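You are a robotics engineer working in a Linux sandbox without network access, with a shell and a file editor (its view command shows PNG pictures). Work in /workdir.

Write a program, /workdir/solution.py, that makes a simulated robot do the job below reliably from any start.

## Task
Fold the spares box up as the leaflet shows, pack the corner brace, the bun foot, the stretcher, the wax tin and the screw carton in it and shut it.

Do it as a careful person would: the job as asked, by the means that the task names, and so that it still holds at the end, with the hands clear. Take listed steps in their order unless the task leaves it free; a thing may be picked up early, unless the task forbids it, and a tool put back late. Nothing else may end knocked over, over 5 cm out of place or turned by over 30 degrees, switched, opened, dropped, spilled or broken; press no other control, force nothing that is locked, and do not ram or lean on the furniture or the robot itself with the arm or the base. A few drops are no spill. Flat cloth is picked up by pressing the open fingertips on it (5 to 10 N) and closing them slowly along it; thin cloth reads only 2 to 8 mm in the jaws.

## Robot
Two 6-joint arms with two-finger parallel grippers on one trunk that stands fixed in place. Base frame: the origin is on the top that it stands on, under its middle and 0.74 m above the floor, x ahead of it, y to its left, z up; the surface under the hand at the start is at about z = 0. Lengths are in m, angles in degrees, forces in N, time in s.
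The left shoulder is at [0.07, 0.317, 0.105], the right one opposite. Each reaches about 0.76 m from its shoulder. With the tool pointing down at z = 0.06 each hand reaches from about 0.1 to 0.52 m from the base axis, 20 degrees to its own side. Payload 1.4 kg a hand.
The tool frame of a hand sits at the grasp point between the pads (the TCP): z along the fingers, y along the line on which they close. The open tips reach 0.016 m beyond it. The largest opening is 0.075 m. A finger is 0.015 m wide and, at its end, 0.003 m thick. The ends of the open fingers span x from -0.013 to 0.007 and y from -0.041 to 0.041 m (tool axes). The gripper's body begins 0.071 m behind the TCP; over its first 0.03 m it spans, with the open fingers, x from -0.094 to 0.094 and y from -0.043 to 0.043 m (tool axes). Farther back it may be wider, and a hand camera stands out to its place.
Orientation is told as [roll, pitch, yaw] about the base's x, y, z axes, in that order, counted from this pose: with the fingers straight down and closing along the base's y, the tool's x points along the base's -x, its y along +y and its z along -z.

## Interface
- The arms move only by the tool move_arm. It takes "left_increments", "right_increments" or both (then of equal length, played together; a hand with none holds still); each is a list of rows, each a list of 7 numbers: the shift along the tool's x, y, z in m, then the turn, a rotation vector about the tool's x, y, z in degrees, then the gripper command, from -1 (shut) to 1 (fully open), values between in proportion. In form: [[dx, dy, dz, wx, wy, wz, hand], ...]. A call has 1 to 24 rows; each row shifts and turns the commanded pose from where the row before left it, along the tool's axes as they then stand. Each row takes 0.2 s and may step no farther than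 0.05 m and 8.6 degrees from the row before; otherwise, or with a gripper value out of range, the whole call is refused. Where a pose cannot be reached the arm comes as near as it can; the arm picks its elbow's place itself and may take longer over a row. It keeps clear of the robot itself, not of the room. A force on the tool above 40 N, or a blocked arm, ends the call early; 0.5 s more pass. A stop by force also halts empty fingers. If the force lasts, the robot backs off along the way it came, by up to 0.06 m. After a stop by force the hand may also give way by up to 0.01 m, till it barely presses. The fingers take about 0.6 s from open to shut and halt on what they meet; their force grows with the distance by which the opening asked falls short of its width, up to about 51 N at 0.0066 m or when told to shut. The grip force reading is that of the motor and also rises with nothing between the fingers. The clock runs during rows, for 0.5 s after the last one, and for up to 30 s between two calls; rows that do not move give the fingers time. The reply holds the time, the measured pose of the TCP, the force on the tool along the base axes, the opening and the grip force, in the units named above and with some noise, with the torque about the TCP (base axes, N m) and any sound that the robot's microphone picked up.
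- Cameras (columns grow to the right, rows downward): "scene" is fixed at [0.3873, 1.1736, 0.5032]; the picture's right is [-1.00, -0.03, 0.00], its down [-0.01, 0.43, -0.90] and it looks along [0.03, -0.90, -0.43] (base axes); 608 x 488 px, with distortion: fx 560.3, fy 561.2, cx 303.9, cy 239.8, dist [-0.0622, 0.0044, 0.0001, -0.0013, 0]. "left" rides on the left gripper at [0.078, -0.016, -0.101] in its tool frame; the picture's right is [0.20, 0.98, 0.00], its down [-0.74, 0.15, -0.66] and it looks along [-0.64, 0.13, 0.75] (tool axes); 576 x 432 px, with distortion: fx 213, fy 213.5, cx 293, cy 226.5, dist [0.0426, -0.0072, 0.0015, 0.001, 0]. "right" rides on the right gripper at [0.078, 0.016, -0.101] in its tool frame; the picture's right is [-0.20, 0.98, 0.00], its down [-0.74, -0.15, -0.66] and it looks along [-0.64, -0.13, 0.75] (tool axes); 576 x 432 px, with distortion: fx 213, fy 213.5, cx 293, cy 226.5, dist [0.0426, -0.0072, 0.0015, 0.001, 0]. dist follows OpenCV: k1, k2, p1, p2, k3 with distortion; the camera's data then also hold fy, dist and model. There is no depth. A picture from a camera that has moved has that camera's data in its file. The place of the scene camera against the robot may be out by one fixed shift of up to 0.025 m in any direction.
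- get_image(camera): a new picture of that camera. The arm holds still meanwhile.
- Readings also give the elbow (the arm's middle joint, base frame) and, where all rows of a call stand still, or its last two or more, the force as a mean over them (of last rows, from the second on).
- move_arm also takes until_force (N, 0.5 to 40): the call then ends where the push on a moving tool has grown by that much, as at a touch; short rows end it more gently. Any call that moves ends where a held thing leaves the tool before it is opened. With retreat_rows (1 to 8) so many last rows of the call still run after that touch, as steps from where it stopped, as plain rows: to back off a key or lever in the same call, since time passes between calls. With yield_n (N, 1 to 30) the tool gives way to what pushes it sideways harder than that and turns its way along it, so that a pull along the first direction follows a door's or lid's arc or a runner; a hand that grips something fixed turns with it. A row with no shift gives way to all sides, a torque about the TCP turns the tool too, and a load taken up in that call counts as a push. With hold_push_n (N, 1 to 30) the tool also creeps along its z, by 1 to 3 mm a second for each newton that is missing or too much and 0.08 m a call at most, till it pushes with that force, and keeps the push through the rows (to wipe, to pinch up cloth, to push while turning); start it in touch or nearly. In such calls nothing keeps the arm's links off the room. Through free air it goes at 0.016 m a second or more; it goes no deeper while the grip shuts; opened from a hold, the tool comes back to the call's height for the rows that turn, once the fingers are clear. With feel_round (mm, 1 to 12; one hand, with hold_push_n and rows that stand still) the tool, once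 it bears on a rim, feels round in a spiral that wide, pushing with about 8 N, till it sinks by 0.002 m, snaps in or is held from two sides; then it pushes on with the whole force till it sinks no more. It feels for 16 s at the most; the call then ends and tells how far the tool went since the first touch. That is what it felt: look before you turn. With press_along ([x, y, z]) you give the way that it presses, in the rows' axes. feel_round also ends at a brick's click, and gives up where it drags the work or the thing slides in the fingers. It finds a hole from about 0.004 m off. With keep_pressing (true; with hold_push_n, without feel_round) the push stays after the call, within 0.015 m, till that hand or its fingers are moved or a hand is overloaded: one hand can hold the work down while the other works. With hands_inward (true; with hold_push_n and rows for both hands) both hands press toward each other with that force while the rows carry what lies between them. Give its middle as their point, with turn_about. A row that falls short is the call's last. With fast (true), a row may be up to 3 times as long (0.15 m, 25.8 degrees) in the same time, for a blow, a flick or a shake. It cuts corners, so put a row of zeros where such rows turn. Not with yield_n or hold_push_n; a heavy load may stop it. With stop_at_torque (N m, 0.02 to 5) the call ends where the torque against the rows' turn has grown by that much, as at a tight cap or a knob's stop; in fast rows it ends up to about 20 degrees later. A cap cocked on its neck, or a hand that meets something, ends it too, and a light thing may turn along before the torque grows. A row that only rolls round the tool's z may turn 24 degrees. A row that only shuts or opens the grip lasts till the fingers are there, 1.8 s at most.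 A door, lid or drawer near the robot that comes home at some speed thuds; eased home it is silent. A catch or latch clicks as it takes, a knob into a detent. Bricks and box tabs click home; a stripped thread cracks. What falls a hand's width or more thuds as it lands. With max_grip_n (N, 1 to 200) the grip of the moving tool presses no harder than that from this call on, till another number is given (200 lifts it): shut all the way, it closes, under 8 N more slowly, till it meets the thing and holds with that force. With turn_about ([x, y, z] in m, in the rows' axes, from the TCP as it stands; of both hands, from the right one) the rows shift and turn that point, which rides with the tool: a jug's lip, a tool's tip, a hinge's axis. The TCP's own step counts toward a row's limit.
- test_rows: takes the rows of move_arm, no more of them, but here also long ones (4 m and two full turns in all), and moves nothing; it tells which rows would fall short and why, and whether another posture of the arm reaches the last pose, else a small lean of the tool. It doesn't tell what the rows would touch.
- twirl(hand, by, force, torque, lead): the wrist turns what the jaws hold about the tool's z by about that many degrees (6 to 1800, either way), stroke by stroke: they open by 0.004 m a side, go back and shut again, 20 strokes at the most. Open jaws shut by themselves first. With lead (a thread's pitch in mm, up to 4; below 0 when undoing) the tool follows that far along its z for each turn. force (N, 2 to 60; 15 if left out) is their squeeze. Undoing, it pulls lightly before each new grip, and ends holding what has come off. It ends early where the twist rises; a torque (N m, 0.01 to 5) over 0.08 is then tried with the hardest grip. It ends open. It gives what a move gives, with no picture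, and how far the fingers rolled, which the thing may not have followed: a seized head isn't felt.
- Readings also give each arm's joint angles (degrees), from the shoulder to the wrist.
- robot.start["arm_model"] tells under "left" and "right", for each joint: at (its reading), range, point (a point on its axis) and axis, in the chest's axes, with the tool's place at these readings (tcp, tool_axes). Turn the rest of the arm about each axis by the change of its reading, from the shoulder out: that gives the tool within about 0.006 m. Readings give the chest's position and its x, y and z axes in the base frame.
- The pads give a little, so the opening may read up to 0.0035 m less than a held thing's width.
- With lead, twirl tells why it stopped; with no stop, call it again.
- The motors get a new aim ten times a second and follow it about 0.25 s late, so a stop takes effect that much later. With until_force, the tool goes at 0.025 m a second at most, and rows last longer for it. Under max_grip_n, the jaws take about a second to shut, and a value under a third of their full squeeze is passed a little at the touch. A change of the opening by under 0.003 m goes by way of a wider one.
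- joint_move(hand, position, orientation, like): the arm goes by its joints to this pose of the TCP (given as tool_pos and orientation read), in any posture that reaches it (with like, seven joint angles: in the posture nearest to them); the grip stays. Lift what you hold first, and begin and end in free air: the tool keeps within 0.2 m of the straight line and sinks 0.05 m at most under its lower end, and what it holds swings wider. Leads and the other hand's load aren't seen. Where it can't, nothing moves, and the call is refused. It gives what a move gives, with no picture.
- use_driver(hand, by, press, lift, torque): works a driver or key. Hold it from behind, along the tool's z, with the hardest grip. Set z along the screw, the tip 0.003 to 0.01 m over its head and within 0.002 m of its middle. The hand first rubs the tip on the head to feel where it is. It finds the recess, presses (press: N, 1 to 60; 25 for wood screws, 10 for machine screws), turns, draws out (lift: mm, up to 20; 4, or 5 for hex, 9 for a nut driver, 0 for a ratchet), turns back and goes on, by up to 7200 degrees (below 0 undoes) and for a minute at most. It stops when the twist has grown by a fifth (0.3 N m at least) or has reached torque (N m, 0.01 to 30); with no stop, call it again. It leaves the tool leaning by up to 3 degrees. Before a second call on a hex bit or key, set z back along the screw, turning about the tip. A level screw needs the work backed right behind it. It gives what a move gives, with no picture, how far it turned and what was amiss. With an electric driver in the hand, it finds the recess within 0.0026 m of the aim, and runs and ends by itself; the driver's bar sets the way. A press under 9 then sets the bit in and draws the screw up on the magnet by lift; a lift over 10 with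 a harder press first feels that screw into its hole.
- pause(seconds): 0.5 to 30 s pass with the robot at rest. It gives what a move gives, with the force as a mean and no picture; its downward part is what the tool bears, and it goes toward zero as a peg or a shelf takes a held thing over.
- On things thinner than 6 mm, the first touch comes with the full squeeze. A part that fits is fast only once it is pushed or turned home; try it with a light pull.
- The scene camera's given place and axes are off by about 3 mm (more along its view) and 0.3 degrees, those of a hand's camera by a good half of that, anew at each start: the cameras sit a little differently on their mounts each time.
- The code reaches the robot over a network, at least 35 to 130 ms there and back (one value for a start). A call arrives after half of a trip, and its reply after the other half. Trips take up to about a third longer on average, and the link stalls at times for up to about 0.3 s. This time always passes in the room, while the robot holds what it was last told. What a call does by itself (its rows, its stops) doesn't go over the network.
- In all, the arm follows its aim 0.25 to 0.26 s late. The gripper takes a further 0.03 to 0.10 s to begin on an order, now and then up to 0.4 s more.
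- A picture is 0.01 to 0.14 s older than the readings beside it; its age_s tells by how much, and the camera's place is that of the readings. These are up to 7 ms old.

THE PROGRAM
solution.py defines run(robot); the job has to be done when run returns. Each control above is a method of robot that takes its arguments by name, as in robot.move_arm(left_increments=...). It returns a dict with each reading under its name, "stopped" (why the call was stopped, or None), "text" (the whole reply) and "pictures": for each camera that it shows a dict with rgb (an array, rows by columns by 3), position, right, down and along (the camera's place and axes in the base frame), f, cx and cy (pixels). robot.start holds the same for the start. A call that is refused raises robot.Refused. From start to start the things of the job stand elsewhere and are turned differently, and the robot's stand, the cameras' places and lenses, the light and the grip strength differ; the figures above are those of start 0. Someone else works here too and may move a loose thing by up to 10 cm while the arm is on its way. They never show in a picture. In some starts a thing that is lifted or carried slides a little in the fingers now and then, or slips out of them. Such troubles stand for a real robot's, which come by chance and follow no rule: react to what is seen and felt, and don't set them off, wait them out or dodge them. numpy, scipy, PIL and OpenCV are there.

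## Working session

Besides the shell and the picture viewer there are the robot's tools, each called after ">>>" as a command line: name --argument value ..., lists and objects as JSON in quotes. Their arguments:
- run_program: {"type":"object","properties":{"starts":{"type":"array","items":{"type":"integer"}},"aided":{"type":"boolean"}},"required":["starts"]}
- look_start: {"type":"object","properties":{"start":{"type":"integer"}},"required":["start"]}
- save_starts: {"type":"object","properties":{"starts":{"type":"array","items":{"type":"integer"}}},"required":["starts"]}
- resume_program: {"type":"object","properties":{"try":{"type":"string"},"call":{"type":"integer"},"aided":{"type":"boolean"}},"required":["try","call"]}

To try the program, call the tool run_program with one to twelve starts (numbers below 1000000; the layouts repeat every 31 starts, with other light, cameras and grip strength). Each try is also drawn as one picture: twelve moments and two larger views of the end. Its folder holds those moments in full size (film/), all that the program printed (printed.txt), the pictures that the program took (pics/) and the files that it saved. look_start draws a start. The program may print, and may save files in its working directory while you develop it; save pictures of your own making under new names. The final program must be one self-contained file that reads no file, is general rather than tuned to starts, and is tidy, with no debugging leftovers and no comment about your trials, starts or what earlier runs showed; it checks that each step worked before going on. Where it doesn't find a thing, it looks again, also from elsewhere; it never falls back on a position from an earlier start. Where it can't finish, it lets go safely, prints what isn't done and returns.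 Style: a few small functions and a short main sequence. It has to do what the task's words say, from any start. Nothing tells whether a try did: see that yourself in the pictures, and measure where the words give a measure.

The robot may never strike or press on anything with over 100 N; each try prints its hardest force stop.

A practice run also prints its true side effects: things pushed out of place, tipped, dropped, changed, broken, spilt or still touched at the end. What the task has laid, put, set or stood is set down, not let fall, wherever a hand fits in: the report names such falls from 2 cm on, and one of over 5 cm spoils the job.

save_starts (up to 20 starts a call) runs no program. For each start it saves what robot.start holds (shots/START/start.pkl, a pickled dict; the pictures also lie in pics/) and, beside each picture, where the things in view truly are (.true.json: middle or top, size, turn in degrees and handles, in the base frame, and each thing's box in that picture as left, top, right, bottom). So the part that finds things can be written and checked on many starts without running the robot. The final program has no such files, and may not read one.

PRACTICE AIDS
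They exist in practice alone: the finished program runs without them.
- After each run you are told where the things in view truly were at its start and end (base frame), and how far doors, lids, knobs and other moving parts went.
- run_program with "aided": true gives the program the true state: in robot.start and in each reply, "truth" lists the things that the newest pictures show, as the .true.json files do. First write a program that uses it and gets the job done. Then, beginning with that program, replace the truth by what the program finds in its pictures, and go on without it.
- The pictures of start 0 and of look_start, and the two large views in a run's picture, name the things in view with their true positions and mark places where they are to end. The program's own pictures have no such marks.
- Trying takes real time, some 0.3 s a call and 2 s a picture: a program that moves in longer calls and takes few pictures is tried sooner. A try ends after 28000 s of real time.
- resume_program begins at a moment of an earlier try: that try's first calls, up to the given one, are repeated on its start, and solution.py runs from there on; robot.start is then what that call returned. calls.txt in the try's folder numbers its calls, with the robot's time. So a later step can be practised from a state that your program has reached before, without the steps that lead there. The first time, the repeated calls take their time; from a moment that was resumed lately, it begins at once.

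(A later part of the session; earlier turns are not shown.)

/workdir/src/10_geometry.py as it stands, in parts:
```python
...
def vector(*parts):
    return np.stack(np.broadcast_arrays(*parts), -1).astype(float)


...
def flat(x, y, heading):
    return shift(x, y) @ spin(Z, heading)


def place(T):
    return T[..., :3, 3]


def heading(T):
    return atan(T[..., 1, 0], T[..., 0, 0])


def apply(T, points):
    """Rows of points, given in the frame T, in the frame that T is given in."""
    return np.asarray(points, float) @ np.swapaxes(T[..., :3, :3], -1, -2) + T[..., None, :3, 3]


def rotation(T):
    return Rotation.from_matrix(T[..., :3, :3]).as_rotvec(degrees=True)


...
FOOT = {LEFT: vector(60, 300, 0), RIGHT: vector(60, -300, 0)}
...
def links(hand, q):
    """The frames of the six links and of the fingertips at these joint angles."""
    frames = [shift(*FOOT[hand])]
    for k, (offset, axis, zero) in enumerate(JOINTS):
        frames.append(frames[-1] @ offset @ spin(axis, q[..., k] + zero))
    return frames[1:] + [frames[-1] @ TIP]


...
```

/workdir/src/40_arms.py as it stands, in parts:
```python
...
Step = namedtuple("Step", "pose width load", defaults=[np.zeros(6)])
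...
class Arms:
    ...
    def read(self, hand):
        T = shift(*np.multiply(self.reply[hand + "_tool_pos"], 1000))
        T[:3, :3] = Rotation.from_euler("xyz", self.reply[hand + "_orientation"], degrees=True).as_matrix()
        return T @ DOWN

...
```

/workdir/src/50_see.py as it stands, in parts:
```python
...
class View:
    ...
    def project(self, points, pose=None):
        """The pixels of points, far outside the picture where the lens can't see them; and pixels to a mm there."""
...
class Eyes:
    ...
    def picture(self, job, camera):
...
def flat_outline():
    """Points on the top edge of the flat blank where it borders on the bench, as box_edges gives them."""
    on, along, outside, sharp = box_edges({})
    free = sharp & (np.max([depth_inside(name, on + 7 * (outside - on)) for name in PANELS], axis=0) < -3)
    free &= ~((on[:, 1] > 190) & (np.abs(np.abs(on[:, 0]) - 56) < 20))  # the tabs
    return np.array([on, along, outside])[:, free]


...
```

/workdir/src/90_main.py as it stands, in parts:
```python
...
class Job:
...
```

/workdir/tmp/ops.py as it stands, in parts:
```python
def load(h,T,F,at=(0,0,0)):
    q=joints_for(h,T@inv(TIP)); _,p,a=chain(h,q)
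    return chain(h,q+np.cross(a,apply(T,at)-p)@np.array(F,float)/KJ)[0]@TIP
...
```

```bash
cd /workdir && cat src/60_stage.py src/70_fold.py
```

```text
# ---------------------------------------------------------------- bringing the box where a fold can be made
# A plan gives each hand's steps in the box's frame; with two hands, the second one holds still.

SPARES = ["stretcher", "corner brace", "screw carton", "bun foot", "wax tin"]
HOME = np.array([195, 195, 7])


def hand_down(facing=0, tilt=0):
    """The fingers downward, with the side away from the camera facing that way and tilted up."""
    return spin(Z, facing) @ DOWN @ spin(Y, -tilt)


def on_bench(spots):
    return BENCH @ flat(*np.moveaxis(np.asarray(spots, float), -1, 0))


def spot_of(T):
    T = inv(BENCH) @ T
    return vector(T[0, 3], T[1, 3], heading(T))


def above(hand, step):
    """The step from which a hand comes down on a wall: higher, and leaning toward its arm's foot to stay in reach."""
    out = place(step.pose) - place(inv(on_bench(HOME)) @ shift(*FOOT[hand]))
    pivot = shift(*place(step.pose)) @ spin(Z, atan(out[1], out[0]))
    return Step(shift(z=50) @ pivot @ spin(Y, -8) @ inv(pivot) @ step.pose, step.width)


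def plan_room(job, plan, boxes, ignoring=SPARES):
    """The least room that the arms have in a plan, for each of these poses of the box."""
    found, bulk = [], []
    for hand, steps in plan.items():
        poses, widths, loads = (np.array(column) for column in zip(*steps))
        q = joints(hand, boxes[..., None, :, :] @ poses)
        bulk.append(balls(hand, q, widths))
        found += [own_room(hand, q + bent - job.arms.error[hand], widths) for bent in (0, give(hand, q, loads))]
        found.append(job.scene.room(bulk[-1], ["box", "bench", *ignoring]))
    if len(bulk) == 2:
        found.append(gap_between(bulk[0], bulk[1][..., -1:, :, :]))
    return np.min([room.min(-1) for room in found], axis=0)


def box_room(scene, boxes):
    """Room around the box at these poses, but for the spares."""
    points = apply(boxes, rim(scene.angles, 30))
    column = np.hypot(norm((points - FOOT[LEFT])[..., :2], axis=-1), 8 * np.maximum(12 - points[..., 2], 0)) - 60
    return np.minimum(scene.distance(points, ["box", *SPARES]), column).min(-1)


def in_the_way(job, points, wanted):
    scene = job.scene
    return [name for name in SPARES if name in scene.places and not is_packed(scene, name)
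            and (to_solid(points, name, scene.places[name]) < wanted).any()]


def stage(job, plan, *choices):
    """Choose a plan's arguments from the choices, moving the box and the spares as far as it needs."""
    options = list(product(*choices))
    plans = [plan(*option) for option in options]
    for tries_left in (2, 1, 0):
        room = np.array([plan_room(job, each, job.scene.box) for each in plans])
        if room.max() > 2 * tries_left:
            break
        carry_box(job, best_spot(job, plans))
    else:
        raise Snag("the hands have no room for it")
    best = np.argmax(np.minimum(room, 15))
    for hand, steps in plans[best].items():
        swept = np.array([balls(hand, joints(hand, step.pose), step.width) for step in moved(job.scene.box, steps)])
        for name in in_the_way(job, swept, RADII + 6):
            set_aside(job, name, swept[swept[..., 2] < 60])
    return options[best]


def box_spots(scene):
    """Spots where the box has room, the nearest to home first."""
    away = np.random.default_rng(0).normal(size=(1500, 3)) * np.linspace(0, 1.5, 1500)[:, None] ** 0.5
    spots = HOME + away[np.argsort(norm(away * (1, 2, 1), axis=1))] * (30, 80, 9)
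    return spots[box_room(scene, on_bench(spots)) > 14]


def best_spot(job, plans):
    """The spot nearest to home where one of the plans has ample room, or else the roomiest."""
    spots, room = box_spots(job.scene), np.zeros(0)
    while len(room) < len(spots) and room.max(initial=0) < 14:
        boxes = on_bench(spots[len(room):len(room) + 60])
        room = np.r_[room, np.max([plan_room(job, plan, boxes) for plan in plans], axis=0)]
    if room.max(initial=0) <= 0:
        raise Snag("the box has no place where the hands can get at it")
    return spots[np.argmax(np.minimum(room, 14))]


def act(job, hand, *steps, **options):
    """Make steps that are given in the box's frame."""
    job.arms.move(hand, *moved(job.scene.box, steps), **options)


def approach(job, hand, step):
    """Bring a hand to a step above the box, and look whether the box is still where it was."""
    before = job.scene.box
    travel(job, hand, before @ step.pose, step.width)
    check_box(job, hand)
    if norm(place(before @ step.pose) - place(job.scene.box @ step.pose)) > 12:
        raise Snag("the box has moved")


def wall_grips(angles):
    """Ways to hold the box by a wall that stands: the steps above it and on it."""
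    for name, middle in (("front wall", 3), ("right side", 0), ("left side", 0)):
        if angles.get(name, 0) > 65:
            for tilt, along, facing in product((10, -10, 30), (0, -45, 45), (0, 180)):
                T = PANELS[name].crease @ shift(along, -middle, 26) @ hand_down(facing, tilt)
                yield [above(LEFT, Step(T, 50)), Step(T, 50)]


def carry_box(job, spot):
    """Slide the box to a spot on the bench, holding it by a wall."""
    scene, start = job.scene, spot_of(job.scene.box)
    way = route(start, spot, lambda spots: box_room(scene, on_bench(spots)), 10, np.array([25, 50, 8]))
    boxes = on_bench(way[2::3])
    swept = apply(boxes, rim(scene.angles, 12))
    for name in in_the_way(job, swept, 10):
        gaps = to_solid(swept, name, scene.places[name]).min(-1)
        if gaps.min() < gaps[0] - 1:
            set_aside(job, name, swept.reshape(-1, 3))
    grips = list(wall_grips(scene.angles))
    room = [plan_room(job, {LEFT: steps}, boxes).min() for steps in grips]
    if max(room, default=0) <= 0:
        raise Snag("the box can't be held to move it")
    over, on = grips[np.argmax(np.minimum(room, 20))]
    park(job, RIGHT)
    approach(job, LEFT, over)
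    act(job, LEFT, on, pace=12)
    job.arms.set_jaws(LEFT, 0)
    job.arms.move(LEFT, *(Step(box @ on.pose, 0) for box in boxes), pace=12, hold=2)
    scene.box = boxes[-1]
    job.arms.set_jaws(LEFT, 45)
    act(job, LEFT, over)
    inspect(job, LEFT)


def bring_home(job):
    """Bring the box to where both hands work best."""
    for spot in box_spots(job.scene)[:1]:
        if rows_needed(job.scene.box, on_bench(spot), 12, 3) > 1:
            carry_box(job, spot)


# ---------------------------------------------------------------- folding
# Card springs back by about a third, so each crease is bent well past the angle at which it is to rest.

CREASE_MOMENT = 420
EARS = ["left front ear", "right front ear", "left back ear", "right back ear"]


def height(name):
    return apply(inv(PANELS[name].crease), PANELS[name].corners)[:, 1].max()


def pinch(crease, hand, y, z, lean, width, inner=(0, 0), outer=(0, 0), twist=0, squeeze=0):
    """A step with the inner fingertip at y and z of a crease's frame and the hand leaning inward.

    inner and outer are the forces of the two fingertips along that y and z.
    """
    T = shift(0, y, z) @ spin(X, lean)
    step = exerting(T @ shift(0, width / 2) @ hand, max(width - squeeze, 0), ((0, *inner), place(T)),
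                    ((0, *outer), place(T @ shift(0, width))), moment=twist * X)
    return step._replace(pose=crease @ step.pose)


def expect(job, hand, name, angle, least):
    """Look at a crease that should rest at about this angle."""
    job.scene.angles[name] = angle
    inspect(job, hand, name)
    if job.scene.angles[name] < least:
        raise Snag(f"the {name} stands at only {job.scene.angles[name]:.0f} degrees")


def erect(job, name, lean, least):
    """Pin a flat panel's crease with one fingertip, lever its edge up with the other and fold it."""
    if job.scene.angles.get(name, 0) >= least:
        return
    size = height(name)

    def plan(hand, *grip):
        at = stance(name, *grip)
        return {hand: [at(-4, 75, -5, size + 10), at(-10, -1, -3, size + 10, (-3, -21)), at(-10, -1, 36, size + 10, (-3, -21)),
                       at(-3, -1, lean, 2, (0, -12)), at(-3, 0, 0, 70), at(-8, 75, 0, 70)]}

    hand, *grip = stage(job, plan, FOOT, (0, -15, 15, -35, 35), (0, 12, -10, 22), (0, 180))
    at = stance(name, *grip)
    park(job, OTHER[hand])
    approach(job, hand, at(-4, 75, -5, size + 10))
    act(job, hand, at(-4, 14, -5, size + 10))
    act(job, hand, at(-4, 3, -5, size + 10, outer=(0, -3)), at(-12, 3, -5, size + 10, (-2, 0), (0, -3)), pace=4)
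    act(job, hand, at(-12, -1, -3, size + 10, (0, -21), (0, -4)), rows=4)
    width = lever(job, hand, at, size)
    act(job, hand, *(at(-3, -1, *k, (0, -12)) for k in np.linspace((0, width), (lean, 2), 10)), hold=14, grip=FULL_GRIP)
    act(job, hand, *(at(-3, -1, *k, (0, -12)) for k in np.linspace((lean, 2), (0, 70), 10)))
    act(job, hand, at(-3, 10, 0, 70), at(-8, 75, 0, 70), rows=3)
    expect(job, hand, name, 0.65 * (75 + lean), least)


def stance(name, along, tilt, facing):
    crease, hand = PANELS[name].crease @ shift(along), hand_down(facing, tilt)
    return lambda *args, **more: pinch(crease, hand, *args, **more)


def lever(job, hand, at, size):
    """Squeeze the edge and rock it up until it stands high enough to give way to the finger."""
    y, span = -10, size + 10
    for stroke in range(7):
        act(job, hand, at(y, -1, -2, span, (-3, -21), (0, -2), squeeze=16), hold=2, grip=20)
        width = job.arms.width(hand)
        if stroke > 1 and width < span - 13:
            break
        act(job, hand, *(at(y, -1, lean, width, (-3, -21), (0, 2), squeeze=14) for lean in np.linspace(3, 36, 6)), hold=11)
        y, span = -3, size + 1
        act(job, hand, *(at(y, -1, lean, span + 7, (0, -10)) for lean in (36, *np.linspace(36, -2, 8))),
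            *[at(y, -1, -2, span, (0, -8), (0, -2))] * 3, at(y, -1, -2, span, (0, -21), (0, -2)))
    return job.arms.width(hand)


def bending(angles, name, hand, point, grip, start, far, rest):
    """Steps that grip a standing panel at a point of its crease's frame and bend it: the way in, over and back."""
    crease = folded(PANELS[name].parent, angles) @ PANELS[name].crease
    now = angles.get(name, 0)

    def at(angle, width=0, ahead=0, effort=0):
        T = crease @ hinge(angle) @ shift(*point) @ spin(X, ahead) @ grip
        return exerting(T, width, (-6 * effort * Z * (name not in EARS), place(crease)), moment=effort * CREASE_MOMENT * crease[:3, 0])

    first, last = at(now, 48, max(start - now, 0)), at(rest, 34)
    over = [at(a, effort=min((a - now) / 25, 1)) for a in np.arange(far, max(start, now), -7)[::-1]]
    back = [at(a, effort=(a - rest) / (far - rest)) for a in np.linspace(far, rest, 9)]
    return [above(hand, first), first], over, [*back, last, above(hand, last)]


def bend(job, hand, way_in, over, back):
    approach(job, hand, way_in[0])
    act(job, hand, way_in[1], pace=12)
    if job.arms.set_jaws(hand, 0) < 0.8:
        raise Snag("the fingers missed the card")
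    act(job, hand, *over, hold=14)
    act(job, hand, *back[:-2])
    job.arms.set_jaws(hand, back[-1].width)
    act(job, hand, back[-1])


def pinning(x, y, tilt=25):
    """Steps of the right hand that pin the flat lid to the bench."""
    T = shift(x, y) @ hand_down(108, tilt)
    return [Step(shift(z=70) @ T, 0), Step(shift(z=12) @ T, 0), Step(T, 0), exerting(T, 0, (-23 * Z, place(T)))]


def pin(job, steps):
    """Pin the lid, unless the right hand does so there already."""
    if norm(place(job.arms.step[RIGHT].pose) - place(job.scene.box @ steps[-1].pose)) < 12:
        return
    unpin(job)
    if free_room(job, RIGHT, joints(RIGHT, job.scene.box @ steps[0].pose), 0, ["box"]) < 40:
        park(job, LEFT)
    approach(job, RIGHT, steps[0])
    act(job, RIGHT, steps[1])
    act(job, RIGHT, *steps[2:], rows=5)


def unpin(job):
    if job.arms.step[RIGHT].load.any():
        T = job.arms.pose(RIGHT)
        job.arms.move(RIGHT, Step(T, 0), Step(shift(z=72) @ T, 0), rows=5)


def turn_ear(job, name, far, least):
    """Turn an ear inward, with the right hand pinning the lid."""
    if job.scene.angles.get(name, 0) >= least:
        return
    up = np.sign(np.prod(place(PANELS[name].crease)[:2]))

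    def parts(start, tilt, facing):
        angles = {**job.scene.angles, PANELS[name].parent: 88}
        return bending(angles, name, LEFT, (4 * up, 44, CARD / 2), spin(Y, 90 * up) @ hand_down(facing, tilt), start, far, 90)

    def plan(pin_at, *grip):
        way_in, over, back = parts(*grip)
        return {LEFT: [*way_in, *over[::-5], back[-1]], RIGHT: pinning(*pin_at)}

    pin_at, *grip = stage(job, plan, ((30, -245), (60, -265, 35)), (0, 25), (0, -12, 12), (90, -90))
    pin(job, pinning(*pin_at))
    bend(job, LEFT, *parts(*grip))
    expect(job, LEFT, name, 0.62 * (far - 15), least)


def set_wing(job, name):
    """Bend a wing until it rests all but upright: then it slips inside the side by itself, and grips there."""
    erect(job, name, 36, 55)
    far = 143
    while job.scene.angles[name] < 81:
        def parts(hand, along, tilt, facing):
            return bending(job.scene.angles, name, hand, (along, 18, CARD / 2), spin(X, -90) @ hand_down(facing, tilt), 84, far, 86)

        def plan(hand, *grip):
            way_in, over, back = parts(hand, *grip)
            return {hand: [*way_in, *over[::-4], back[-1]]}

        if far > 152:
            raise Snag(f"the {name} won't stay up")
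        hand, *grip = stage(job, plan, FOOT, (0, -20, 20), (0, 12, -10, 22), (0, 180))
        park(job, OTHER[hand])
        bend(job, hand, *parts(hand, *grip))
        expect(job, hand, name, 83, 55)
        far += 4


def set_flap(job):
    """Fold the flap right over on the lid, so that it rests leaning inward and clears the front wall."""
    erect(job, "flap", 46, 68)
    if job.scene.angles["flap"] >= 95:
        return

    def parts(*grip):
        at = stance("flap", *grip)

        def pushing(angle, pin_force=0, push=0, lift=0):
            y, z = 49 + 29 * cos(angle) + 2 * sin(angle), 2 + 29 * sin(angle) - 2 * cos(angle)
            return at(-49, lift - 1, atan(z, y), np.hypot(y, z), (0.5 * push * sin(angle), -pin_force), (-push * sin(angle), push * cos(angle)))

        way_in = [pushing(50, lift=70), pushing(50, lift=12), pushing(50, 3), pushing(50, 16)]
        over = [pushing(a, np.interp(a, (140, 178), (16, 8)), np.interp(a, (80, 100, 170), (0, 8, 17))) for a in np.linspace(50, 178, 20)]
        return way_in, over, [pushing(a, 12) for a in np.linspace(178, 50, 14)] + way_in[-2::-1]

    def plan(hand, *grip):
        way_in, over, _ = parts(*grip)
        return {hand: way_in[::3] + over[::-4]}

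    hand, *grip = stage(job, plan, FOOT, (0, -25, 25), (0, 12, -10, 22), (0, 180))
    way_in, over, back = parts(*grip)
    park(job, OTHER[hand])
    approach(job, hand, way_in[0])
    act(job, hand, *way_in[1:], rows=4)
    act(job, hand, *over, hold=15, grip=FULL_GRIP)
    act(job, hand, *back)
    expect(job, hand, "flap", 99, 95)


def rolling_in():
    """Steps that raise the front wall by the inner wall, roll that in and get the fingers astride of both."""
    def by_outer(y, z, lean, width, force, twist=0, tilt=15):
        return pinch(shift(-55), hand_down(0, tilt), y - width * cos(lean), z - width * sin(lean), lean, width, outer=force, twist=twist)

    def on_wall(front, inner, out):
        top = np.interp(inner, (0, 135, 180), (0, 12, 70))
        return place(folded("inner wall", {"front wall": front, "wall top": top, "inner wall": inner - top}) @ shift(0, 141.8 + out))[1:]

    grip = by_outer(*on_wall(0, 90, 28), 0, 0, (0, 0))
    way_in = [Step(shift(0, 8, 50) @ grip.pose, 70), Step(shift(0, 8) @ grip.pose, 70)]
    lift = [by_outer(*on_wall(0, 90, 28), 0, 0, (-3, 0), 200), by_outer(*on_wall(25, 80, 28), 15, 0, (-7, -4), 300),
            by_outer(*on_wall(60, 50, 28), 20, 0, (-8, -4), 100), by_outer(*on_wall(93, 20, 28), 20, 0, (-8, -4))]
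    roll = [by_outer(*on_wall(93, 40, 30), 10, 30, (-3, -3)), by_outer(*on_wall(92, 75, 34), 0, 30, (-2, -8)),
            by_outer(*on_wall(90, 88, 36), 0, 30, (3, -16)), by_outer(*on_wall(88, 100, 36), 0, 30, (8, -16)),
            by_outer(*on_wall(88, 130, 38), 5, 30, (7, -8)), by_outer(*on_wall(90, 150, 42), 15, 24, (5, -2)),
            by_outer(60, 24, 15, 0, (5, -2), tilt=10)]
    astride = [pinch(shift(-55), hand_down(0, -5), *key, inner=(3, -1))
               for key in ((60, 25, 30, 0), (63, 26, 60, 0), (63, 26, 60, 55), (63, 25, 30, 55), (63, 24, 0, 55), (60, 14, 0, 30))]
    return way_in, lift, roll, astride


def seating(width, tilt, force=0, lift=0):
    """A step astride of the front wall, with the edge of the palm bearing on its top."""
    T = shift(-58, 81, 11.5 + lift) @ hand_down(0, -tilt)
    return exerting(T, width, (-force * Z, place(T @ shift(-94, 0, -89))))


def lock_front(job):
    """Raise the front wall, roll the inner wall over the ears and press its tabs into their slots."""
    if job.locked:
        return
    if job.scene.angles.get("front wall", 0) < 10:
        erect(job, "inner wall", 5, 35)
    way_in, lift, roll, astride = rolling_in()

    def plan(pin_at):
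        return {LEFT: way_in + lift + roll[::2] + astride + [seating(10, 25, 32), seating(40, 0, lift=65)], RIGHT: pinning(*pin_at)}

    pin(job, pinning(*stage(job, plan, ((-20, -225, 30), (30, -245), (60, -265, 35)))[0]))
    approach(job, LEFT, way_in[0])
    act(job, LEFT, way_in[1], pace=12)
    act(job, LEFT, *lift, rows=9, hold=5, grip=FULL_GRIP)
    for step in roll:
        act(job, LEFT, step, rows=7)
    if job.arms.pose(LEFT)[2, 3] > 36:
        raise Snag("the inner wall didn't roll in")
    act(job, LEFT, *astride, rows=7)
    seat_tabs(job)
    act(job, LEFT, seating(10, 18), seating(40, 12), seating(40, 0, lift=65), rows=5)
    unpin(job)
    job.scene.angles.update({name: 90 for name in ("wall top", "inner wall", "left side", "right side", *EARS[:2])})
    expect(job, LEFT, "front wall", 90, 85)
    job.locked = True


def seat_tabs(job):
    """Squeeze the two walls together, bear on their top and ease the grip, until both tabs have clicked."""
    job.arms.heard = ""
    for _ in range(4):
        act(job, LEFT, seating(0, 12), rows=7, hold=8)
        act(job, LEFT, seating(10.5, 18), seating(10.5, 25, 5), seating(10.5, 25, 32), rows=7, hold=5)
        for width in (0, 9.5):
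            act(job, LEFT, seating(width, 25, 32), hold=10)
        if job.arms.heard.count("click") >= 2:
            return
    raise Snag("the tabs didn't click into their slots")
```

```bash
cd /workdir && cat src/80_pack.py src/90_main.py tmp/debug.py tmp/ed.py; ls runs/073_start0 runs/073_start0/pics | head -60
```

```text
# ---------------------------------------------------------------- packing

# Where each spare lies in the box; the strip behind the front wall stays free for the lid's flap.
SLOTS = {"stretcher": flat(0, -63, 0), "corner brace": flat(42, 37, 0), "screw carton": flat(56, -16, 90),
         "bun foot": flat(-57, 27, 0), "wax tin": flat(-9, -20, 0)}
Grasp = namedtuple("Grasp", "skew grip lean")


def is_packed(scene, name):
    """Whether a spare lies on the box's floor, clear of where the flap and the wings go."""
    corners = apply(inv(scene.box) @ scene.places[name], SOLIDS[name].corners)
    return bool(np.all((np.abs(corners[:, 0]) < 94) & (corners[:, 1] > -84) & (corners[:, 1] < 64)))


def backed_off(T, distance=62):
    return T @ shift(z=-distance)


def opened(name, T, lean, extra):
    """The step with the jaws that much wider than a spare, and the lower fingertip no lower for it."""
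    width = np.minimum(SOLIDS[name].size[1] + extra, 75)
    return Step(shift(z=np.abs(sin(lean)) * (width - SOLIDS[name].size[1]) / 2) @ T, width)


def grasps(job, name, hand):
    """The ways in which a hand can grip a spare where it lies, the best first."""
    length, width, tall = SOLIDS[name].size
    facings, skews = (np.arange(0, 360, 15), [0]) if SOLIDS[name].rounding else ([0, 180], [0, -12, 12, -24, 24])
    facing, skew, tilt, lean, along = grid(facings, skews, np.r_[-32:40:8, 40:53:3], [0, -12, 12, -24, 24, -34, 34, -44, 44],
                                           [0, -35, 35] if length > 100 else [0])
    low = 1.5 + 6 * np.abs(sin(tilt)) + (tall - 21) * (SOLIDS[name].rounding == 0) / 2
    grip = (flat(along, 0, facing) @ shift((tall / 2 - low) * np.tan(np.radians(tilt - 20)), 4 * sin(lean), low + np.abs(sin(lean)) * width / 2)
            @ spin(X, lean) @ hand_down(0, tilt))
    T, opening, _ = opened(name, job.scene.places[name] @ spin(Z, skew) @ grip, lean, 24)
    room = np.minimum(free_room(job, hand, joints(hand, T), opening, [name, "bench"]),
                      free_room(job, hand, joints(hand, backed_off(T)), opening))
    cost = np.abs(tilt - 18) / 3 + np.abs(lean) + np.abs(skew) + np.abs(along) - 2 * np.minimum(room, 10)
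    return [Grasp(skew[k], grip[k], lean[k]) for k in np.argsort(cost) if room[k] > 0]


def lifted(T):
    """Straight up by a wall's height, and a little back so as to stay in reach."""
    return shift(z=WALL + 10) @ backed_off(T, 10)


def transfer(job, name, targets, lean=90, hands=FOOT):
    """Move a spare to the first of the targets that a hand can set it down on; False if there is none."""
    for hand in hands:
        best, most = None, -3
        for grasp in [g for g in grasps(job, name, hand) if abs(g.lean) <= lean][:80]:
            T, opening, _ = opened(name, targets @ grasp.grip, grasp.lean, 9)
            room = np.minimum(*(free_room(job, hand, joints(hand, pose), opening, [name, "bench"]) for pose in (T, lifted(T))))
            if room.max() > most + 1:
                best, most = (grasp, targets[np.argmax(np.minimum(room, 8))]), room.max()
            if most > 2:
                break
        if best:
            pick_up(job, name, hand, best[0])
            set_down(job, name, hand, *best)
            return True
    return False


def pick_up(job, name, hand, grasp):
    arms, places = job.arms, job.scene.places

    def around(extra):
        return opened(name, places[name] @ spin(Z, grasp.skew) @ grasp.grip, grasp.lean, extra)

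    planned = around(24)
    travel(job, hand, backed_off(planned.pose), planned.width)
    check_spare(job, hand, name)
    if rows_needed(planned.pose, around(24).pose, 10, 10) > 1:
        raise Snag(f"the {name} has moved")
    arms.move(hand, Step(backed_off(around(24).pose, 45), planned.width), around(24), pace=7, hold=2)
    arms.move(hand, around(0), rows=5, grip=20)
    if abs(arms.set_jaws(hand, 0, grip=20) - SOLIDS[name].size[1] + 1) > 5 + abs(grasp.lean) / 4:
        raise Snag(f"the {name} isn't gripped right")


def set_down(job, name, hand, grasp, target):
    arms, places = job.arms, job.scene.places
    T = target @ grasp.grip
    del places[name]
    try:
        arms.move(hand, Step(backed_off(arms.step[hand].pose, 40), 0), pace=10, carrying=True)
        travel(job, hand, lifted(T), 0, cargo=apply(inv(grasp.grip), along_outline(footprint(name), 15)[0]))
        arms.move(hand, Step(shift(z=12) @ T, 0), pace=10, carrying=True)
        arms.move(hand, Step(T, 0), pace=4, hold=2, carrying=True)
    finally:
        last = arms.pose(hand) @ inv(grasp.grip)
        places[name] = flat(*place(last)[:2], heading(last))
    places[name] = target
    clear = opened(name, T, grasp.lean, 9)
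    arms.set_jaws(hand, arms.width(hand))
    arms.move(hand, clear, rows=3, hold=3)
    arms.move(hand, Step(lifted(clear.pose), clear.width), pace=10)
    find_spare(job, name, hand)


def footprint(name):
    x, y, _ = SOLIDS[name].size / 2
    return np.array([(x, y, 0), (-x, y, 0), (-x, -y, 0), (x, -y, 0)])


def free_spots(job, name, near, avoid):
    """Poses on the bench where a spare would lie clear of all else and of the points to avoid, the nearest first."""
    poses = on_bench(vector(*grid(np.arange(60, 520, 25), np.arange(-560, 620, 25), np.arange(0, 360, 30))))
    points = apply(poses, along_outline(footprint(name), 25)[0])
    taken = np.vstack([avoid, cover(job.scene.box, job.scene.angles)])
    room = np.min([job.scene.distance(points, [name, "box"]) - 30, cKDTree(taken[:, :2]).query(points[..., :2])[0] - 30,
                   apply(inv(BENCH), points)[..., 0] - 15, *(norm(points - foot, axis=-1) - 130 for foot in FOOT.values())], axis=0)
    poses = poses[room.min(-1) > 0]
    return poses[np.argsort(norm(place(poses) - near, axis=1), kind="stable")[:600]]


def cover(box, angles):
    """Points all over the bench under the box."""
    points = rim(angles)
    return apply(box, vector(*grid(*np.linspace(points.min(0), points.max(0), 20).T[:2]), 0))


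def set_aside(job, name, avoid):
    """Move a spare out of the way of the points to avoid, and of the box at home."""
    unpin(job)
    here = place(job.scene.places[name])
    hand = min(FOOT, key=lambda each: norm(here - FOOT[each]))
    park(job, OTHER[hand])
    find_spare(job, name, hand)
    spots = free_spots(job, name, 0.85 * here + 0.15 * FOOT[hand], np.vstack([avoid, cover(on_bench(HOME), {})]))
    if not transfer(job, name, spots, hands=[hand, OTHER[hand]]):
        raise Snag(f"the {name} is in the way and can't be moved")


def pack(job, name):
    """Lay a spare in the box, by way of a handier place if need be."""
    scene = job.scene
    turns = spin(Z, np.arange(0, 360, 15 if SOLIDS[name].rounding else 180))
    for _ in range(4):
        if is_packed(scene, name):
            return
        here = place(scene.places[name])
        hand = min(FOOT, key=lambda each: norm(here - FOOT[each]))
        park(job, OTHER[hand])
        find_spare(job, name, hand)
        if transfer(job, name, scene.box @ shift(z=CARD) @ SLOTS[name] @ turns, lean=12, hands=[hand]):
            continue
        if hand == RIGHT:
            handier = scene.box @ shift(10, -205, CARD) @ spin(Z, np.arange(0, 360, 15))
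        else:
            handier = free_spots(job, name, 0.6 * here + 0.4 * FOOT[LEFT], np.zeros((0, 3)))
        if not transfer(job, name, handier, hands=[hand, OTHER[hand]]):
            break
    raise Snag(f"no hand can bring the {name} to the box")


# ---------------------------------------------------------------- shutting the lid

def holding_front(tip=0, lift=0, width=0):
    """A step of the left hand that holds the front wall by its corner, with the box tipped forward."""
    return Step(shift(0, 86) @ spin(X, -tip) @ shift(-72, -5, 43 + lift) @ hand_down(0, 58), width)


def swinging(roll, aside):
    """Steps of the right hand, shut and on its side: under the lid, over with it, home and away."""
    def prod(x, y, z, tilt):
        return Step(shift(x, y, z) @ hand_down(100, tilt) @ spin(Z, roll), 0)

    def behind(back, lid, out, tilt=62, x=-50):
        return prod(*place(folded("lid", {"back wall": back, "lid": lid}) @ shift(x, -135 - out, -3)), tilt)

    under = [prod(aside, -325, 75, 55), prod(aside, -300, 56, 68), prod(aside, -230, 52, 72), behind(30, 0, 90, 72, aside / 2)]
    over = [behind(*key) for key in ((50, 0, 100, 70, -10), (70, 0, 110, 70, -25), (85, 0, 115, 65, -40), (90, 10, 120),
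                                     (90, 30, 135), (90, 45, 135), (90, 55, 135), (90, 66, 135))]
    return under, over, [behind(90, lid, 125) for lid in (76, 84, 92)], moved(shift(z=45), [behind(90, 92, 100)])


def shut(job):
    """Tip the box to get a finger under the lid, then swing back wall and lid over and press the lid home."""
    def plan(*option):
        return {RIGHT: sum(swinging(*option), []), LEFT: [holding_front(0, 42, 35), holding_front(19), holding_front()]}

    under, over, home, away = swinging(*stage(job, plan, (90, -90), (0, 25, -25, 50)))
    park(job, RIGHT)
    approach(job, LEFT, holding_front(0, 42, 35))
    act(job, LEFT, holding_front(0, 0, 35), pace=10)
    job.arms.set_jaws(LEFT, 0)
    travel(job, RIGHT, job.scene.box @ under[0].pose, 0)
    act(job, LEFT, *(holding_front(tip) for tip in (6, 12, 19)), pace=2)
    act(job, RIGHT, *under[1:], pace=8)
    act(job, LEFT, holding_front(9), holding_front(), pace=2)
    act(job, RIGHT, *over, pace=6)
    T = job.arms.pose(LEFT)
    job.arms.move(LEFT, Step(T, 13), hold=2)
    job.arms.move(LEFT, Step(backed_off(T), 13))
    act(job, RIGHT, *home, pace=5)
    act(job, RIGHT, exerting(home[-1].pose, 0, (-8 * Z, place(home[-1].pose))), rows=10, hold=10)
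    act(job, RIGHT, home[-1], *away, rows=8)
    job.scene.angles.update({"back wall": 90, "lid": 90})
    park(job, RIGHT)
    expect(job, LEFT, "lid", 90, 87)


# ---------------------------------------------------------------- the job

class Job:
    def __init__(self, robot):
        self.arms, self.scene, self.eyes = Arms(robot), Scene(), Eyes(robot)
        self.locked = False


def attempt(job, work, *args):
    """Do a step; after a snag let go, look again and try anew."""
    for tries_left in range(5, -1, -1):
        try:
            if tries_left < 5:
                let_go(job)
                look_again(job)
            return work(job, *args)
        except Snag as snag:
            if not tries_left:
                raise
            print(f"Trying again: {snag}.")


STEPS = [("find the things", survey),
         ("raise the left side", erect, "left side", 36, 68),
         ("pull the box into reach", bring_home),
         ("raise the right side", erect, "right side", 36, 68),
         *((f"turn the {ear} in", turn_ear, ear, 135, 65) for ear in EARS[:2]),
         *((f"turn the {ear} in", turn_ear, ear, 165, 87) for ear in EARS[2:]),
         ("lock the front wall", lock_front),
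         ("fold the flap", set_flap),
         *((f"fold the {wing}", set_wing, wing) for wing in ("left wing", "right wing")),
         *((f"pack the {name}", pack, name) for name in SPARES),
         ("shut the lid", shut)]


def run(robot):
    job, to_do = Job(robot), list(STEPS)
    try:
        while to_do:
            attempt(job, *to_do[0][1:])
            to_do.pop(0)
    except (Snag, robot.Refused) as trouble:
        print(f"Stopped because {trouble}. Not done: {', '.join(step[0] for step in to_do)}.")
        let_go(job)
    for hand in FOOT:
        park(job, hand)


# ---- development harness
import pickle,time,traceback,os,copy
np.set_printoptions(suppress=True,precision=0,linewidth=220)
TN={'left lid wing':'left wing','right lid wing':'right wing','lid flap':'flap'}
AB=lambda n:''.join(w[0] for w in n.split()).upper() if ' ' in n else n[:3].upper()
class Spy:
    def __init__(s,robot): s.robot=robot; s.start=robot.start; s.Refused=robot.Refused; s.truth={}; s.fresh={}; s.n=0; s.log=[]; s.note(robot.start)
    def note(s,r):
        if 'truth' in r: s.fresh={t['name']:t for t in r['truth']}; s.truth.update(s.fresh)
    def __getattr__(s,name):
        def call(**k):
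            r=getattr(s.robot,name)(**k); s.n+=1; s.note(r); s.last=r
            ex=[l[:110] for l in r['text'].split('\n') if not l.startswith(('left_','right_','chest','time_s','stops so')) and 'allow a turn' not in l and 'held thing' not in l] if name!='get_image' else []
            if ex: print(f'!{s.n}',ex)
            if name!='get_image':
                s.log.append((s.n,[f.name for f in traceback.extract_stack()[5:-1] if f.name not in('w','send','move','act','attempt')],{h:tuple(v) for h,v in JOB.arms.step.items()},{k:v for k,v in r.items() if k!='pictures'},[h[:-11] for h in k if 'incr' in h]))
            return r
        return call
    def pose(s,n): t=s.truth[n]; return flat(*np.multiply(t['centre'][:2],1000),t['yaw']+180*(n=='spares box'))
    def angles(s,fresh=False): return {TN.get(n[11:],n[11:]):t['now'] for n,t in (s.fresh if fresh else s.truth).items() if 'now' in t}
def wrap(n,f,where=None):
    g=getattr(where,n) if where else globals()[n]
    def w(*a,**k): r=g(*a,**k); o=f(r,*a); return r if o is None else o
    setattr(where,n,w) if where else globals().__setitem__(n,w)
def state(job):
    return copy.deepcopy(dict(arms={k:({h:tuple(s) for h,s in v.items()} if k=='step' else {a:b for a,b in v.items() if a!='pictures'} if k=='reply' else v) for k,v in vars(job.arms).items() if k!='robot'},scene=vars(job.scene),eyes={k:v for k,v in vars(job.eyes).items() if k not in('robot','views')},job={k:v for k,v in vars(job).items() if k not in('arms','scene','eyes')},truth=SPY.truth,fresh=SPY.fresh,n=SPY.n))
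def keep(view,eyes,job,camera):
    p=dict(SPY.last['pictures'][camera]); p['rgb']=cv2.imencode('.png',np.asarray(p['rgb'],np.uint8))[1]
    pickle.dump((camera,p,state(job),[f.name for f in traceback.extract_stack()[5:-2] if f.name!='w']),open('views.pkl','ab'))
wrap('picture',keep,Eyes)
def d_box(r,views,box,angles,*a):
    if 'spares box' in SPY.fresh and views[0].camera!='scene':
        e=inv(SPY.pose('spares box'))@r[0]; bad=norm(place(e))>6 or abs(heading(e))>2
        if bad or r[1]<.35: print(f'<box {SPY.n} err{place(e)[:2]} {heading(e):.1f} s{r[1]:.2f}>',end=' ')
        if CHEAT and (bad or r[1]<.3): return SPY.pose('spares box'),1
def d_angle(r,view,box,angles,name,*a):
    t=SPY.angles(1).get(name); print(f'{AB(name)}={r:.0f}/{t}',end=' ')
    if CHEAT and t is not None and abs(t-r)>2: return t
def d_thing(r,scene,name,views,*a):
    if name in SPY.truth and name!='leaflet' and (name in SPY.fresh or len(views)>1):
        e=inv(SPY.pose(name))@(r[0] if r[0] is not None else shift()); m=360 if 'brace' in name else 180; a=0 if SOLIDS[name].rounding else (heading(e)+m/2)%m-m/2; bad=norm(place(e)[:2])>5 or abs(a)>5
        if bad or r[1]<.55: print(f'<{name} {SPY.n} err{place(e)[:2]} {a:.0f} s{r[1]:.2f} t{SPY.truth[name]["tilt"]}>',end=' ')
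        if CHEAT and (bad or r[1]<.55): return SPY.pose(name),1
wrap('fit_box',d_box); wrap('fit_angle',d_angle); wrap('fit_thing',d_thing)
wrap('stage',lambda r,*a:print(str(r).replace(' ','').replace("'",''),end=' '))
wrap('carry_box',lambda r,j,s:print(f'CARRY{s}->{spot_of(j.scene.box)}',end=' '))
wrap('pick_up',lambda r,j,n,h,g:print(f'pick {AB(n)}:{h[0]} s{g.skew} l{g.lean} w{j.arms.width(h):.0f}',end=' '))
def run(robot):
    global SPY,JOB
    SPY=Spy(robot); first=0
    if RESUME:
        S=pickle.load(open(f'/workdir/runs/{RESUME[0]}/state{RESUME[1]}.pkl','rb')); first=RESUME[1]
        job=JOB=Job.__new__(Job); vars(job).update(S['job']); SPY.truth={**S['truth'],**SPY.truth}; SPY.n=S['n']
        for k,c in(('arms',Arms),('scene',Scene),('eyes',Eyes)):
            o=c.__new__(c); vars(o).update(S[k]); setattr(job,k,o)
        job.arms.robot=job.eyes.robot=SPY; job.arms.step={h:Step(*s) for h,s in job.arms.step.items()}
    else: job=JOB=Job(SPY)
    try:
        for k,st in list(enumerate(STEPS))[first:UNTIL]:
            pickle.dump(state(job),open(f'state{k}.pkl','wb')); print(f'|{k}@{SPY.n}',end=' ')
            attempt(job,*st[1:])
        pickle.dump(state(job),open(f'state{k+1}.pkl','wb')); print('DONE',SPY.n,job.arms.reply['time_s'],f'cpu{time.process_time():.0f}')
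    except Snag as e: print('FAILED',st[0],e)
    finally: pickle.dump((SPY.log,job.arms.error),open('log.pkl','wb'))
def sub(f,a,b):
    f=[g for g in __import__('glob').glob('/workdir/src/*.py')+__import__('glob').glob('/workdir/tmp/*.py') if g.endswith(f+'.py')][0]
    s=open(f).read(); assert a in s,(f,a); open(f,'w').write(s.replace(a,b))
def redef(f,text):
    "replace the top-level def/class that text begins with"
    import re
    f=[g for g in __import__('glob').glob('/workdir/src/*.py') if g.endswith(f+'.py')][0]; s=open(f).read()
    for part in re.split(r'\n\n\n(?=def |class )',text.strip('\n')):
        name=re.match(r'(def|class) \w+',part)[0]; m=re.search(r'^'+name+r'\b.*?(?=\n\n\n|\n?\Z)',s,re.S|re.M)
        if m: s=s[:m.start()]+part+s[m.end():]; end=m.start()+len(part)
        else: s=s[:end]+'\n\n\n'+part+s[end:]; end+=len(part)+3
    open(f,'w').write(s)
runs/073_start0:
calls.txt
film
film.png
log.pkl
pics
printed.txt
solution.py
state0.pkl
state1.pkl
views.pkl

runs/073_start0/pics:
000_left.json
000_left.png
000_right.json
000_right.png
000_scene.json
000_scene.png
001_scene.json
001_scene.png
006_left.json
006_left.png
010_left.json
010_left.png
013_left.json
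013_left.png
017_left.json
017_left.png
021_left.json
021_left.png
024_left.json
024_left.png
028_left.json
028_left.png
033_left.json
033_left.png
037_left.json
037_left.png
041_left.json
041_left.png
048_right.json
048_right.png
051_right.json
051_right.png
056_right.json
056_right.png
060_right.json
060_right.png
063_right.json
063_right.png
067_right.json
067_right.png
070_right.json
070_right.png
074_right.json
074_right.png
078_right.json
078_right.png
082_right.json
```

```bash
cd /workdir && cat tmp/fake.py | head -70; cat > tmp/off.py <<'E'
"offline helpers: load the program and the views of a run"
import glob,pickle,sys
exec(''.join(open(f).read() for f in sorted(glob.glob('/workdir/src/*.py'))))
np.set_printoptions(suppress=True,precision=2,linewidth=200)
TN={'left lid wing':'left wing','right lid wing':'right wing','lid flap':'flap'}
def rundir(r): return sorted(glob.glob(f'/workdir/runs/{int(r):03d}_*'))[0]
def mkjob(S):
    job=Job.__new__(Job); vars(job).update(S['job'])
    for k,c in(('arms',Arms),('scene',Scene),('eyes',Eyes)):
        o=c.__new__(c); vars(o).update(S[k]); setattr(job,k,o)
    job.arms.step={h:Step(*s) for h,s in job.arms.step.items()}; job.truth=S['truth']; job.fresh=S['fresh']; job.n=S['n']
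    return job
def loadstate(r,k): return mkjob(pickle.load(open(rundir(r)+f'/state{k}.pkl','rb')))
class Canned:
    def __init__(s,c,p): s.r={'pictures':{c:p}}
    def get_image(s,camera): return s.r
def rawviews(r):
    f=open(rundir(r)+'/views.pkl','rb')
    while True:
        try: yield pickle.load(f)
        except EOFError: return
def loadviews(r,pick=lambda n,stack:True):
    out=[]
    for c,p,S,stack in rawviews(r):
        if not pick(S['n'],stack): continue
        p['rgb']=cv2.imdecode(p['rgb'],1); job=mkjob(S); job.eyes.robot=Canned(c,p); v=job.eyes.picture(job,c); v.job=job; v.rgb=p['rgb']; v.stack=stack; v.n=S['n']; v.raw=p; out.append(v)
    return out
def tpose(truth,n): t=truth[n]; return flat(*np.multiply(t['centre'][:2],1000),t['yaw']+180*(n=='spares box'))
def tangles(truth): return {TN.get(n[11:],n[11:]):t['now'] for n,t in truth.items() if 'now' in t}
def xyh(T): return vector(T[0,3],T[1,3],heading(T))
def draw(v,pts=(),mask=True,k=1):
    im=cv2.resize(v.rgb[...,::-1].copy(),None,fx=k,fy=k,interpolation=cv2.INTER_CUBIC)
    if mask:
        cs,_=cv2.findContours(np.uint8(cv2.resize(v.shown,None,fx=k,fy=k)<.5),cv2.RETR_LIST,cv2.CHAIN_APPROX_NONE); cv2.drawContours(im,cs,-1,(255,0,255),1)
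    for P,col in zip(pts,[(0,255,0),(0,0,255),(255,0,0),(0,255,255)]*5):
        for u in v.project(P)[0]: cv2.circle(im,(int(round((u[0]+.5)*k-.5)),int(round((u[1]+.5)*k-.5))),1,col,-1)
    cv2.putText(im,str(v.n),(5,18),0,.6,(0,0,255),2)
    return im
def sheet(ims,cols=3,f='/workdir/tmp/a.png',w=576):
    ims=[cv2.resize(i,(w,w*3//4),interpolation=cv2.INTER_AREA) for i in ims]; ims+=[ims[0]*0]*(-len(ims)%cols)
    cv2.imwrite(f,np.vstack([np.hstack(ims[i:i+cols]) for i in range(0,len(ims),cols)]))
E
cat > tmp/c1.py <<'E'
exec(open('/workdir/tmp/off.py').read())
j=loadstate(73,1); print(j.arms.error); print(xyh(j.scene.box),xyh(tpose(j.truth,'spares box')))
for h in FOOT: d=inv(j.eyes.given[h])@j.eyes.mount[h]; print(place(d),rotation(d)); print(j.eyes.given[h])
V=loadviews(73)[1:]
for v in V: v.pose=links(v.camera,v.joints+j.arms.error[v.camera])[-1]@j.eyes.mount[v.camera]; print(v.n,v.joints)
sheet([draw(v,[apply(j.scene.box,flat_outline()[0])]) for v in V[::2][:9]])
E
python3 tmp/c1.py
```

```text
survey=None
# kinematic stand-in for planning tests
import glob,pickle,sys,time
for f in sorted(glob.glob('/workdir/src/*.py')): exec(compile(open(f).read(),f,'exec'))
np.set_printoptions(suppress=True,precision=0,linewidth=200)
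LAY=pickle.load(open('/workdir/tmp/layouts.pkl','rb'))
def true_scene(s):
    T=LAY[s]; sc=Scene(); t=T['spares box']; sc.box=flat(*np.multiply(t['centre'][:2],1000),t['yaw']+180)
    for n in [*SOLIDS,'leaflet']:
        if n in T: sc.places[n]=flat(*np.multiply(T[n]['centre'][:2],1000),T[n]['yaw'])
    sc.places['leaflet']=sc.places['leaflet']@shift(0,-96)
    return sc
class Fake:
    def __init__(s,start):
        s.start=pickle.load(open(f'/workdir/shots/{start}/start.pkl','rb')); s.r=dict(s.start,text='',stopped=None); s.T=dict(Arms(s).command); s.rows=0; s.calls=0
    def move_arm(s,**k):
        s.calls+=1
        for h in FOOT:
            for r in k.get(h+'_increments',[]):
                assert norm(r[:3])<.05 and norm(r[3:6])<8.6; s.rows+=1
                s.T[h]=s.T[h]@motion(np.multiply(r[:3],1000),r[3:6]); s.r[h+'_width']=max(s.held,(r[6]+1)*.0375)
            s.r[h+'_tool_pos']=place(s.T[h])/1000; s.r[h+'_orientation']=Rotation.from_matrix((s.T[h]@DOWN)[:3,:3]).as_euler('xyz',degrees=True)
        return dict(s.r,text='heard: click')
    held=.002
BN=['f%d'%i for i in range(12)]+['rail']*6+['mot','mot','stick','cam']+['arm%d'%i for i in range(8)]
def why(job,hand,step,ign=('box','bench',*SPARES),other=None):
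    q=joints(hand,step.pose); out={}
    for tag,qq in(('',q),('ff',q+give(hand,q,step.load))):
        c=balls(hand,qq,step.width); F=links(hand,qq); n=len(HAND_BALLS)
        l=3*np.minimum(qq-JOINT_RANGE[0],JOINT_RANGE[1]-qq); out[f'{tag}j{l.argmin()}']=l.min()
        D={'col':to_segment(c[:n],FOOT[hand],FOOT[hand]+105*Z)-62-RADII[:n],'up':to_segment(c[:n],place(F[1]),place(F[2]))-49-RADII[:n]}
        if not tag:
            D['env']=job.scene.distance(c,ign)-RADII; D['tab']=c[:,2]-RADII+1000*(np.arange(len(c))<12)
            if other is not None: D['oth']=(norm(c[:,None]-other,axis=-1)-RADII[:,None]-RADII).min(1)-12
        for k,d in D.items(): out[tag+k+':'+BN[d.argmin()]]=d.min()
        if not step.load.any(): break
    return ' '.join(f'{k}={v:.0f}' for k,v in sorted(out.items(),key=lambda kv:kv[1])[:2] if v<20)
{'left': array([ 0.73, -0.48, -0.14, -0.92, -0.9 ,  2.04]), 'right': array([-0.93,  0.11,  0.87, -0.56,  2.06,  3.84])}
[327.81 351.5  -32.99] [322. 347. -33.]
[1.06 0.19 1.48] [-0.05 -0.09 -0.13]
[[   0.2    -0.74   -0.64   77.14]
 [   0.98    0.15    0.13  -15.74]
 [  -0.     -0.66    0.76 -118.72]
 [   0.      0.      0.      1.  ]]
[-0.15  0.33 -3.2 ] [-0.1   0.04  0.05]
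[[  -0.2    -0.74   -0.64   77.01]
 [   0.98   -0.15   -0.13   15.99]
 [   0.     -0.66    0.75 -118.47]
 [   0.      0.      0.      1.  ]]
5 [ 38.31 -11.46 109.28  78.59 -23.55  54.57]
8 [ 12.94 -10.16 117.37  68.36   3.92 -34.92]
11 [ -23.11   -5.57  116.2    80.41   25.   -105.59]
14 [-26.27   7.77 107.68  76.61  25.5   15.61]
17 [-25.88 -40.86 123.36  81.04  16.02  55.86]
20 [ 12.59 -46.67 137.49  57.08 -19.4   75.04]
23 [ 44.75 -59.58 129.13  77.92 -27.56  53.31]
27 [ 51.46 -33.37 139.59  62.97 -31.87 -39.13]
30 [ 23.29 -51.14 143.33  60.45  -4.84 -52.87]
33 [-29.04 -48.18 145.89  60.72  36.35 -98.2 ]
38 [52.47  6.35 90.57 56.51 15.08 -4.47]
41 [74.39 21.51 86.55 45.96 -9.92 17.83]
45 [ 87.41  23.74  85.08  43.3  -19.88 -76.38]
48 [ 86.38  -2.35 106.7   42.65  -9.8  -52.33]
51 [ 66.62  12.47  80.73  62.91   9.15 -93.04]
54 [ 78.31  42.02  49.45  69.54  -7.97 -78.65]
57 [ 49.8   46.49  41.63  76.3   32.82 -37.46]
60 [52.85 31.66 68.79 67.84 24.6  59.79]
63 [ 79.58  49.28  38.63  78.87 -18.46  51.19]
66 [ 87.32   4.89  96.41  60.89 -27.13  93.69]
```

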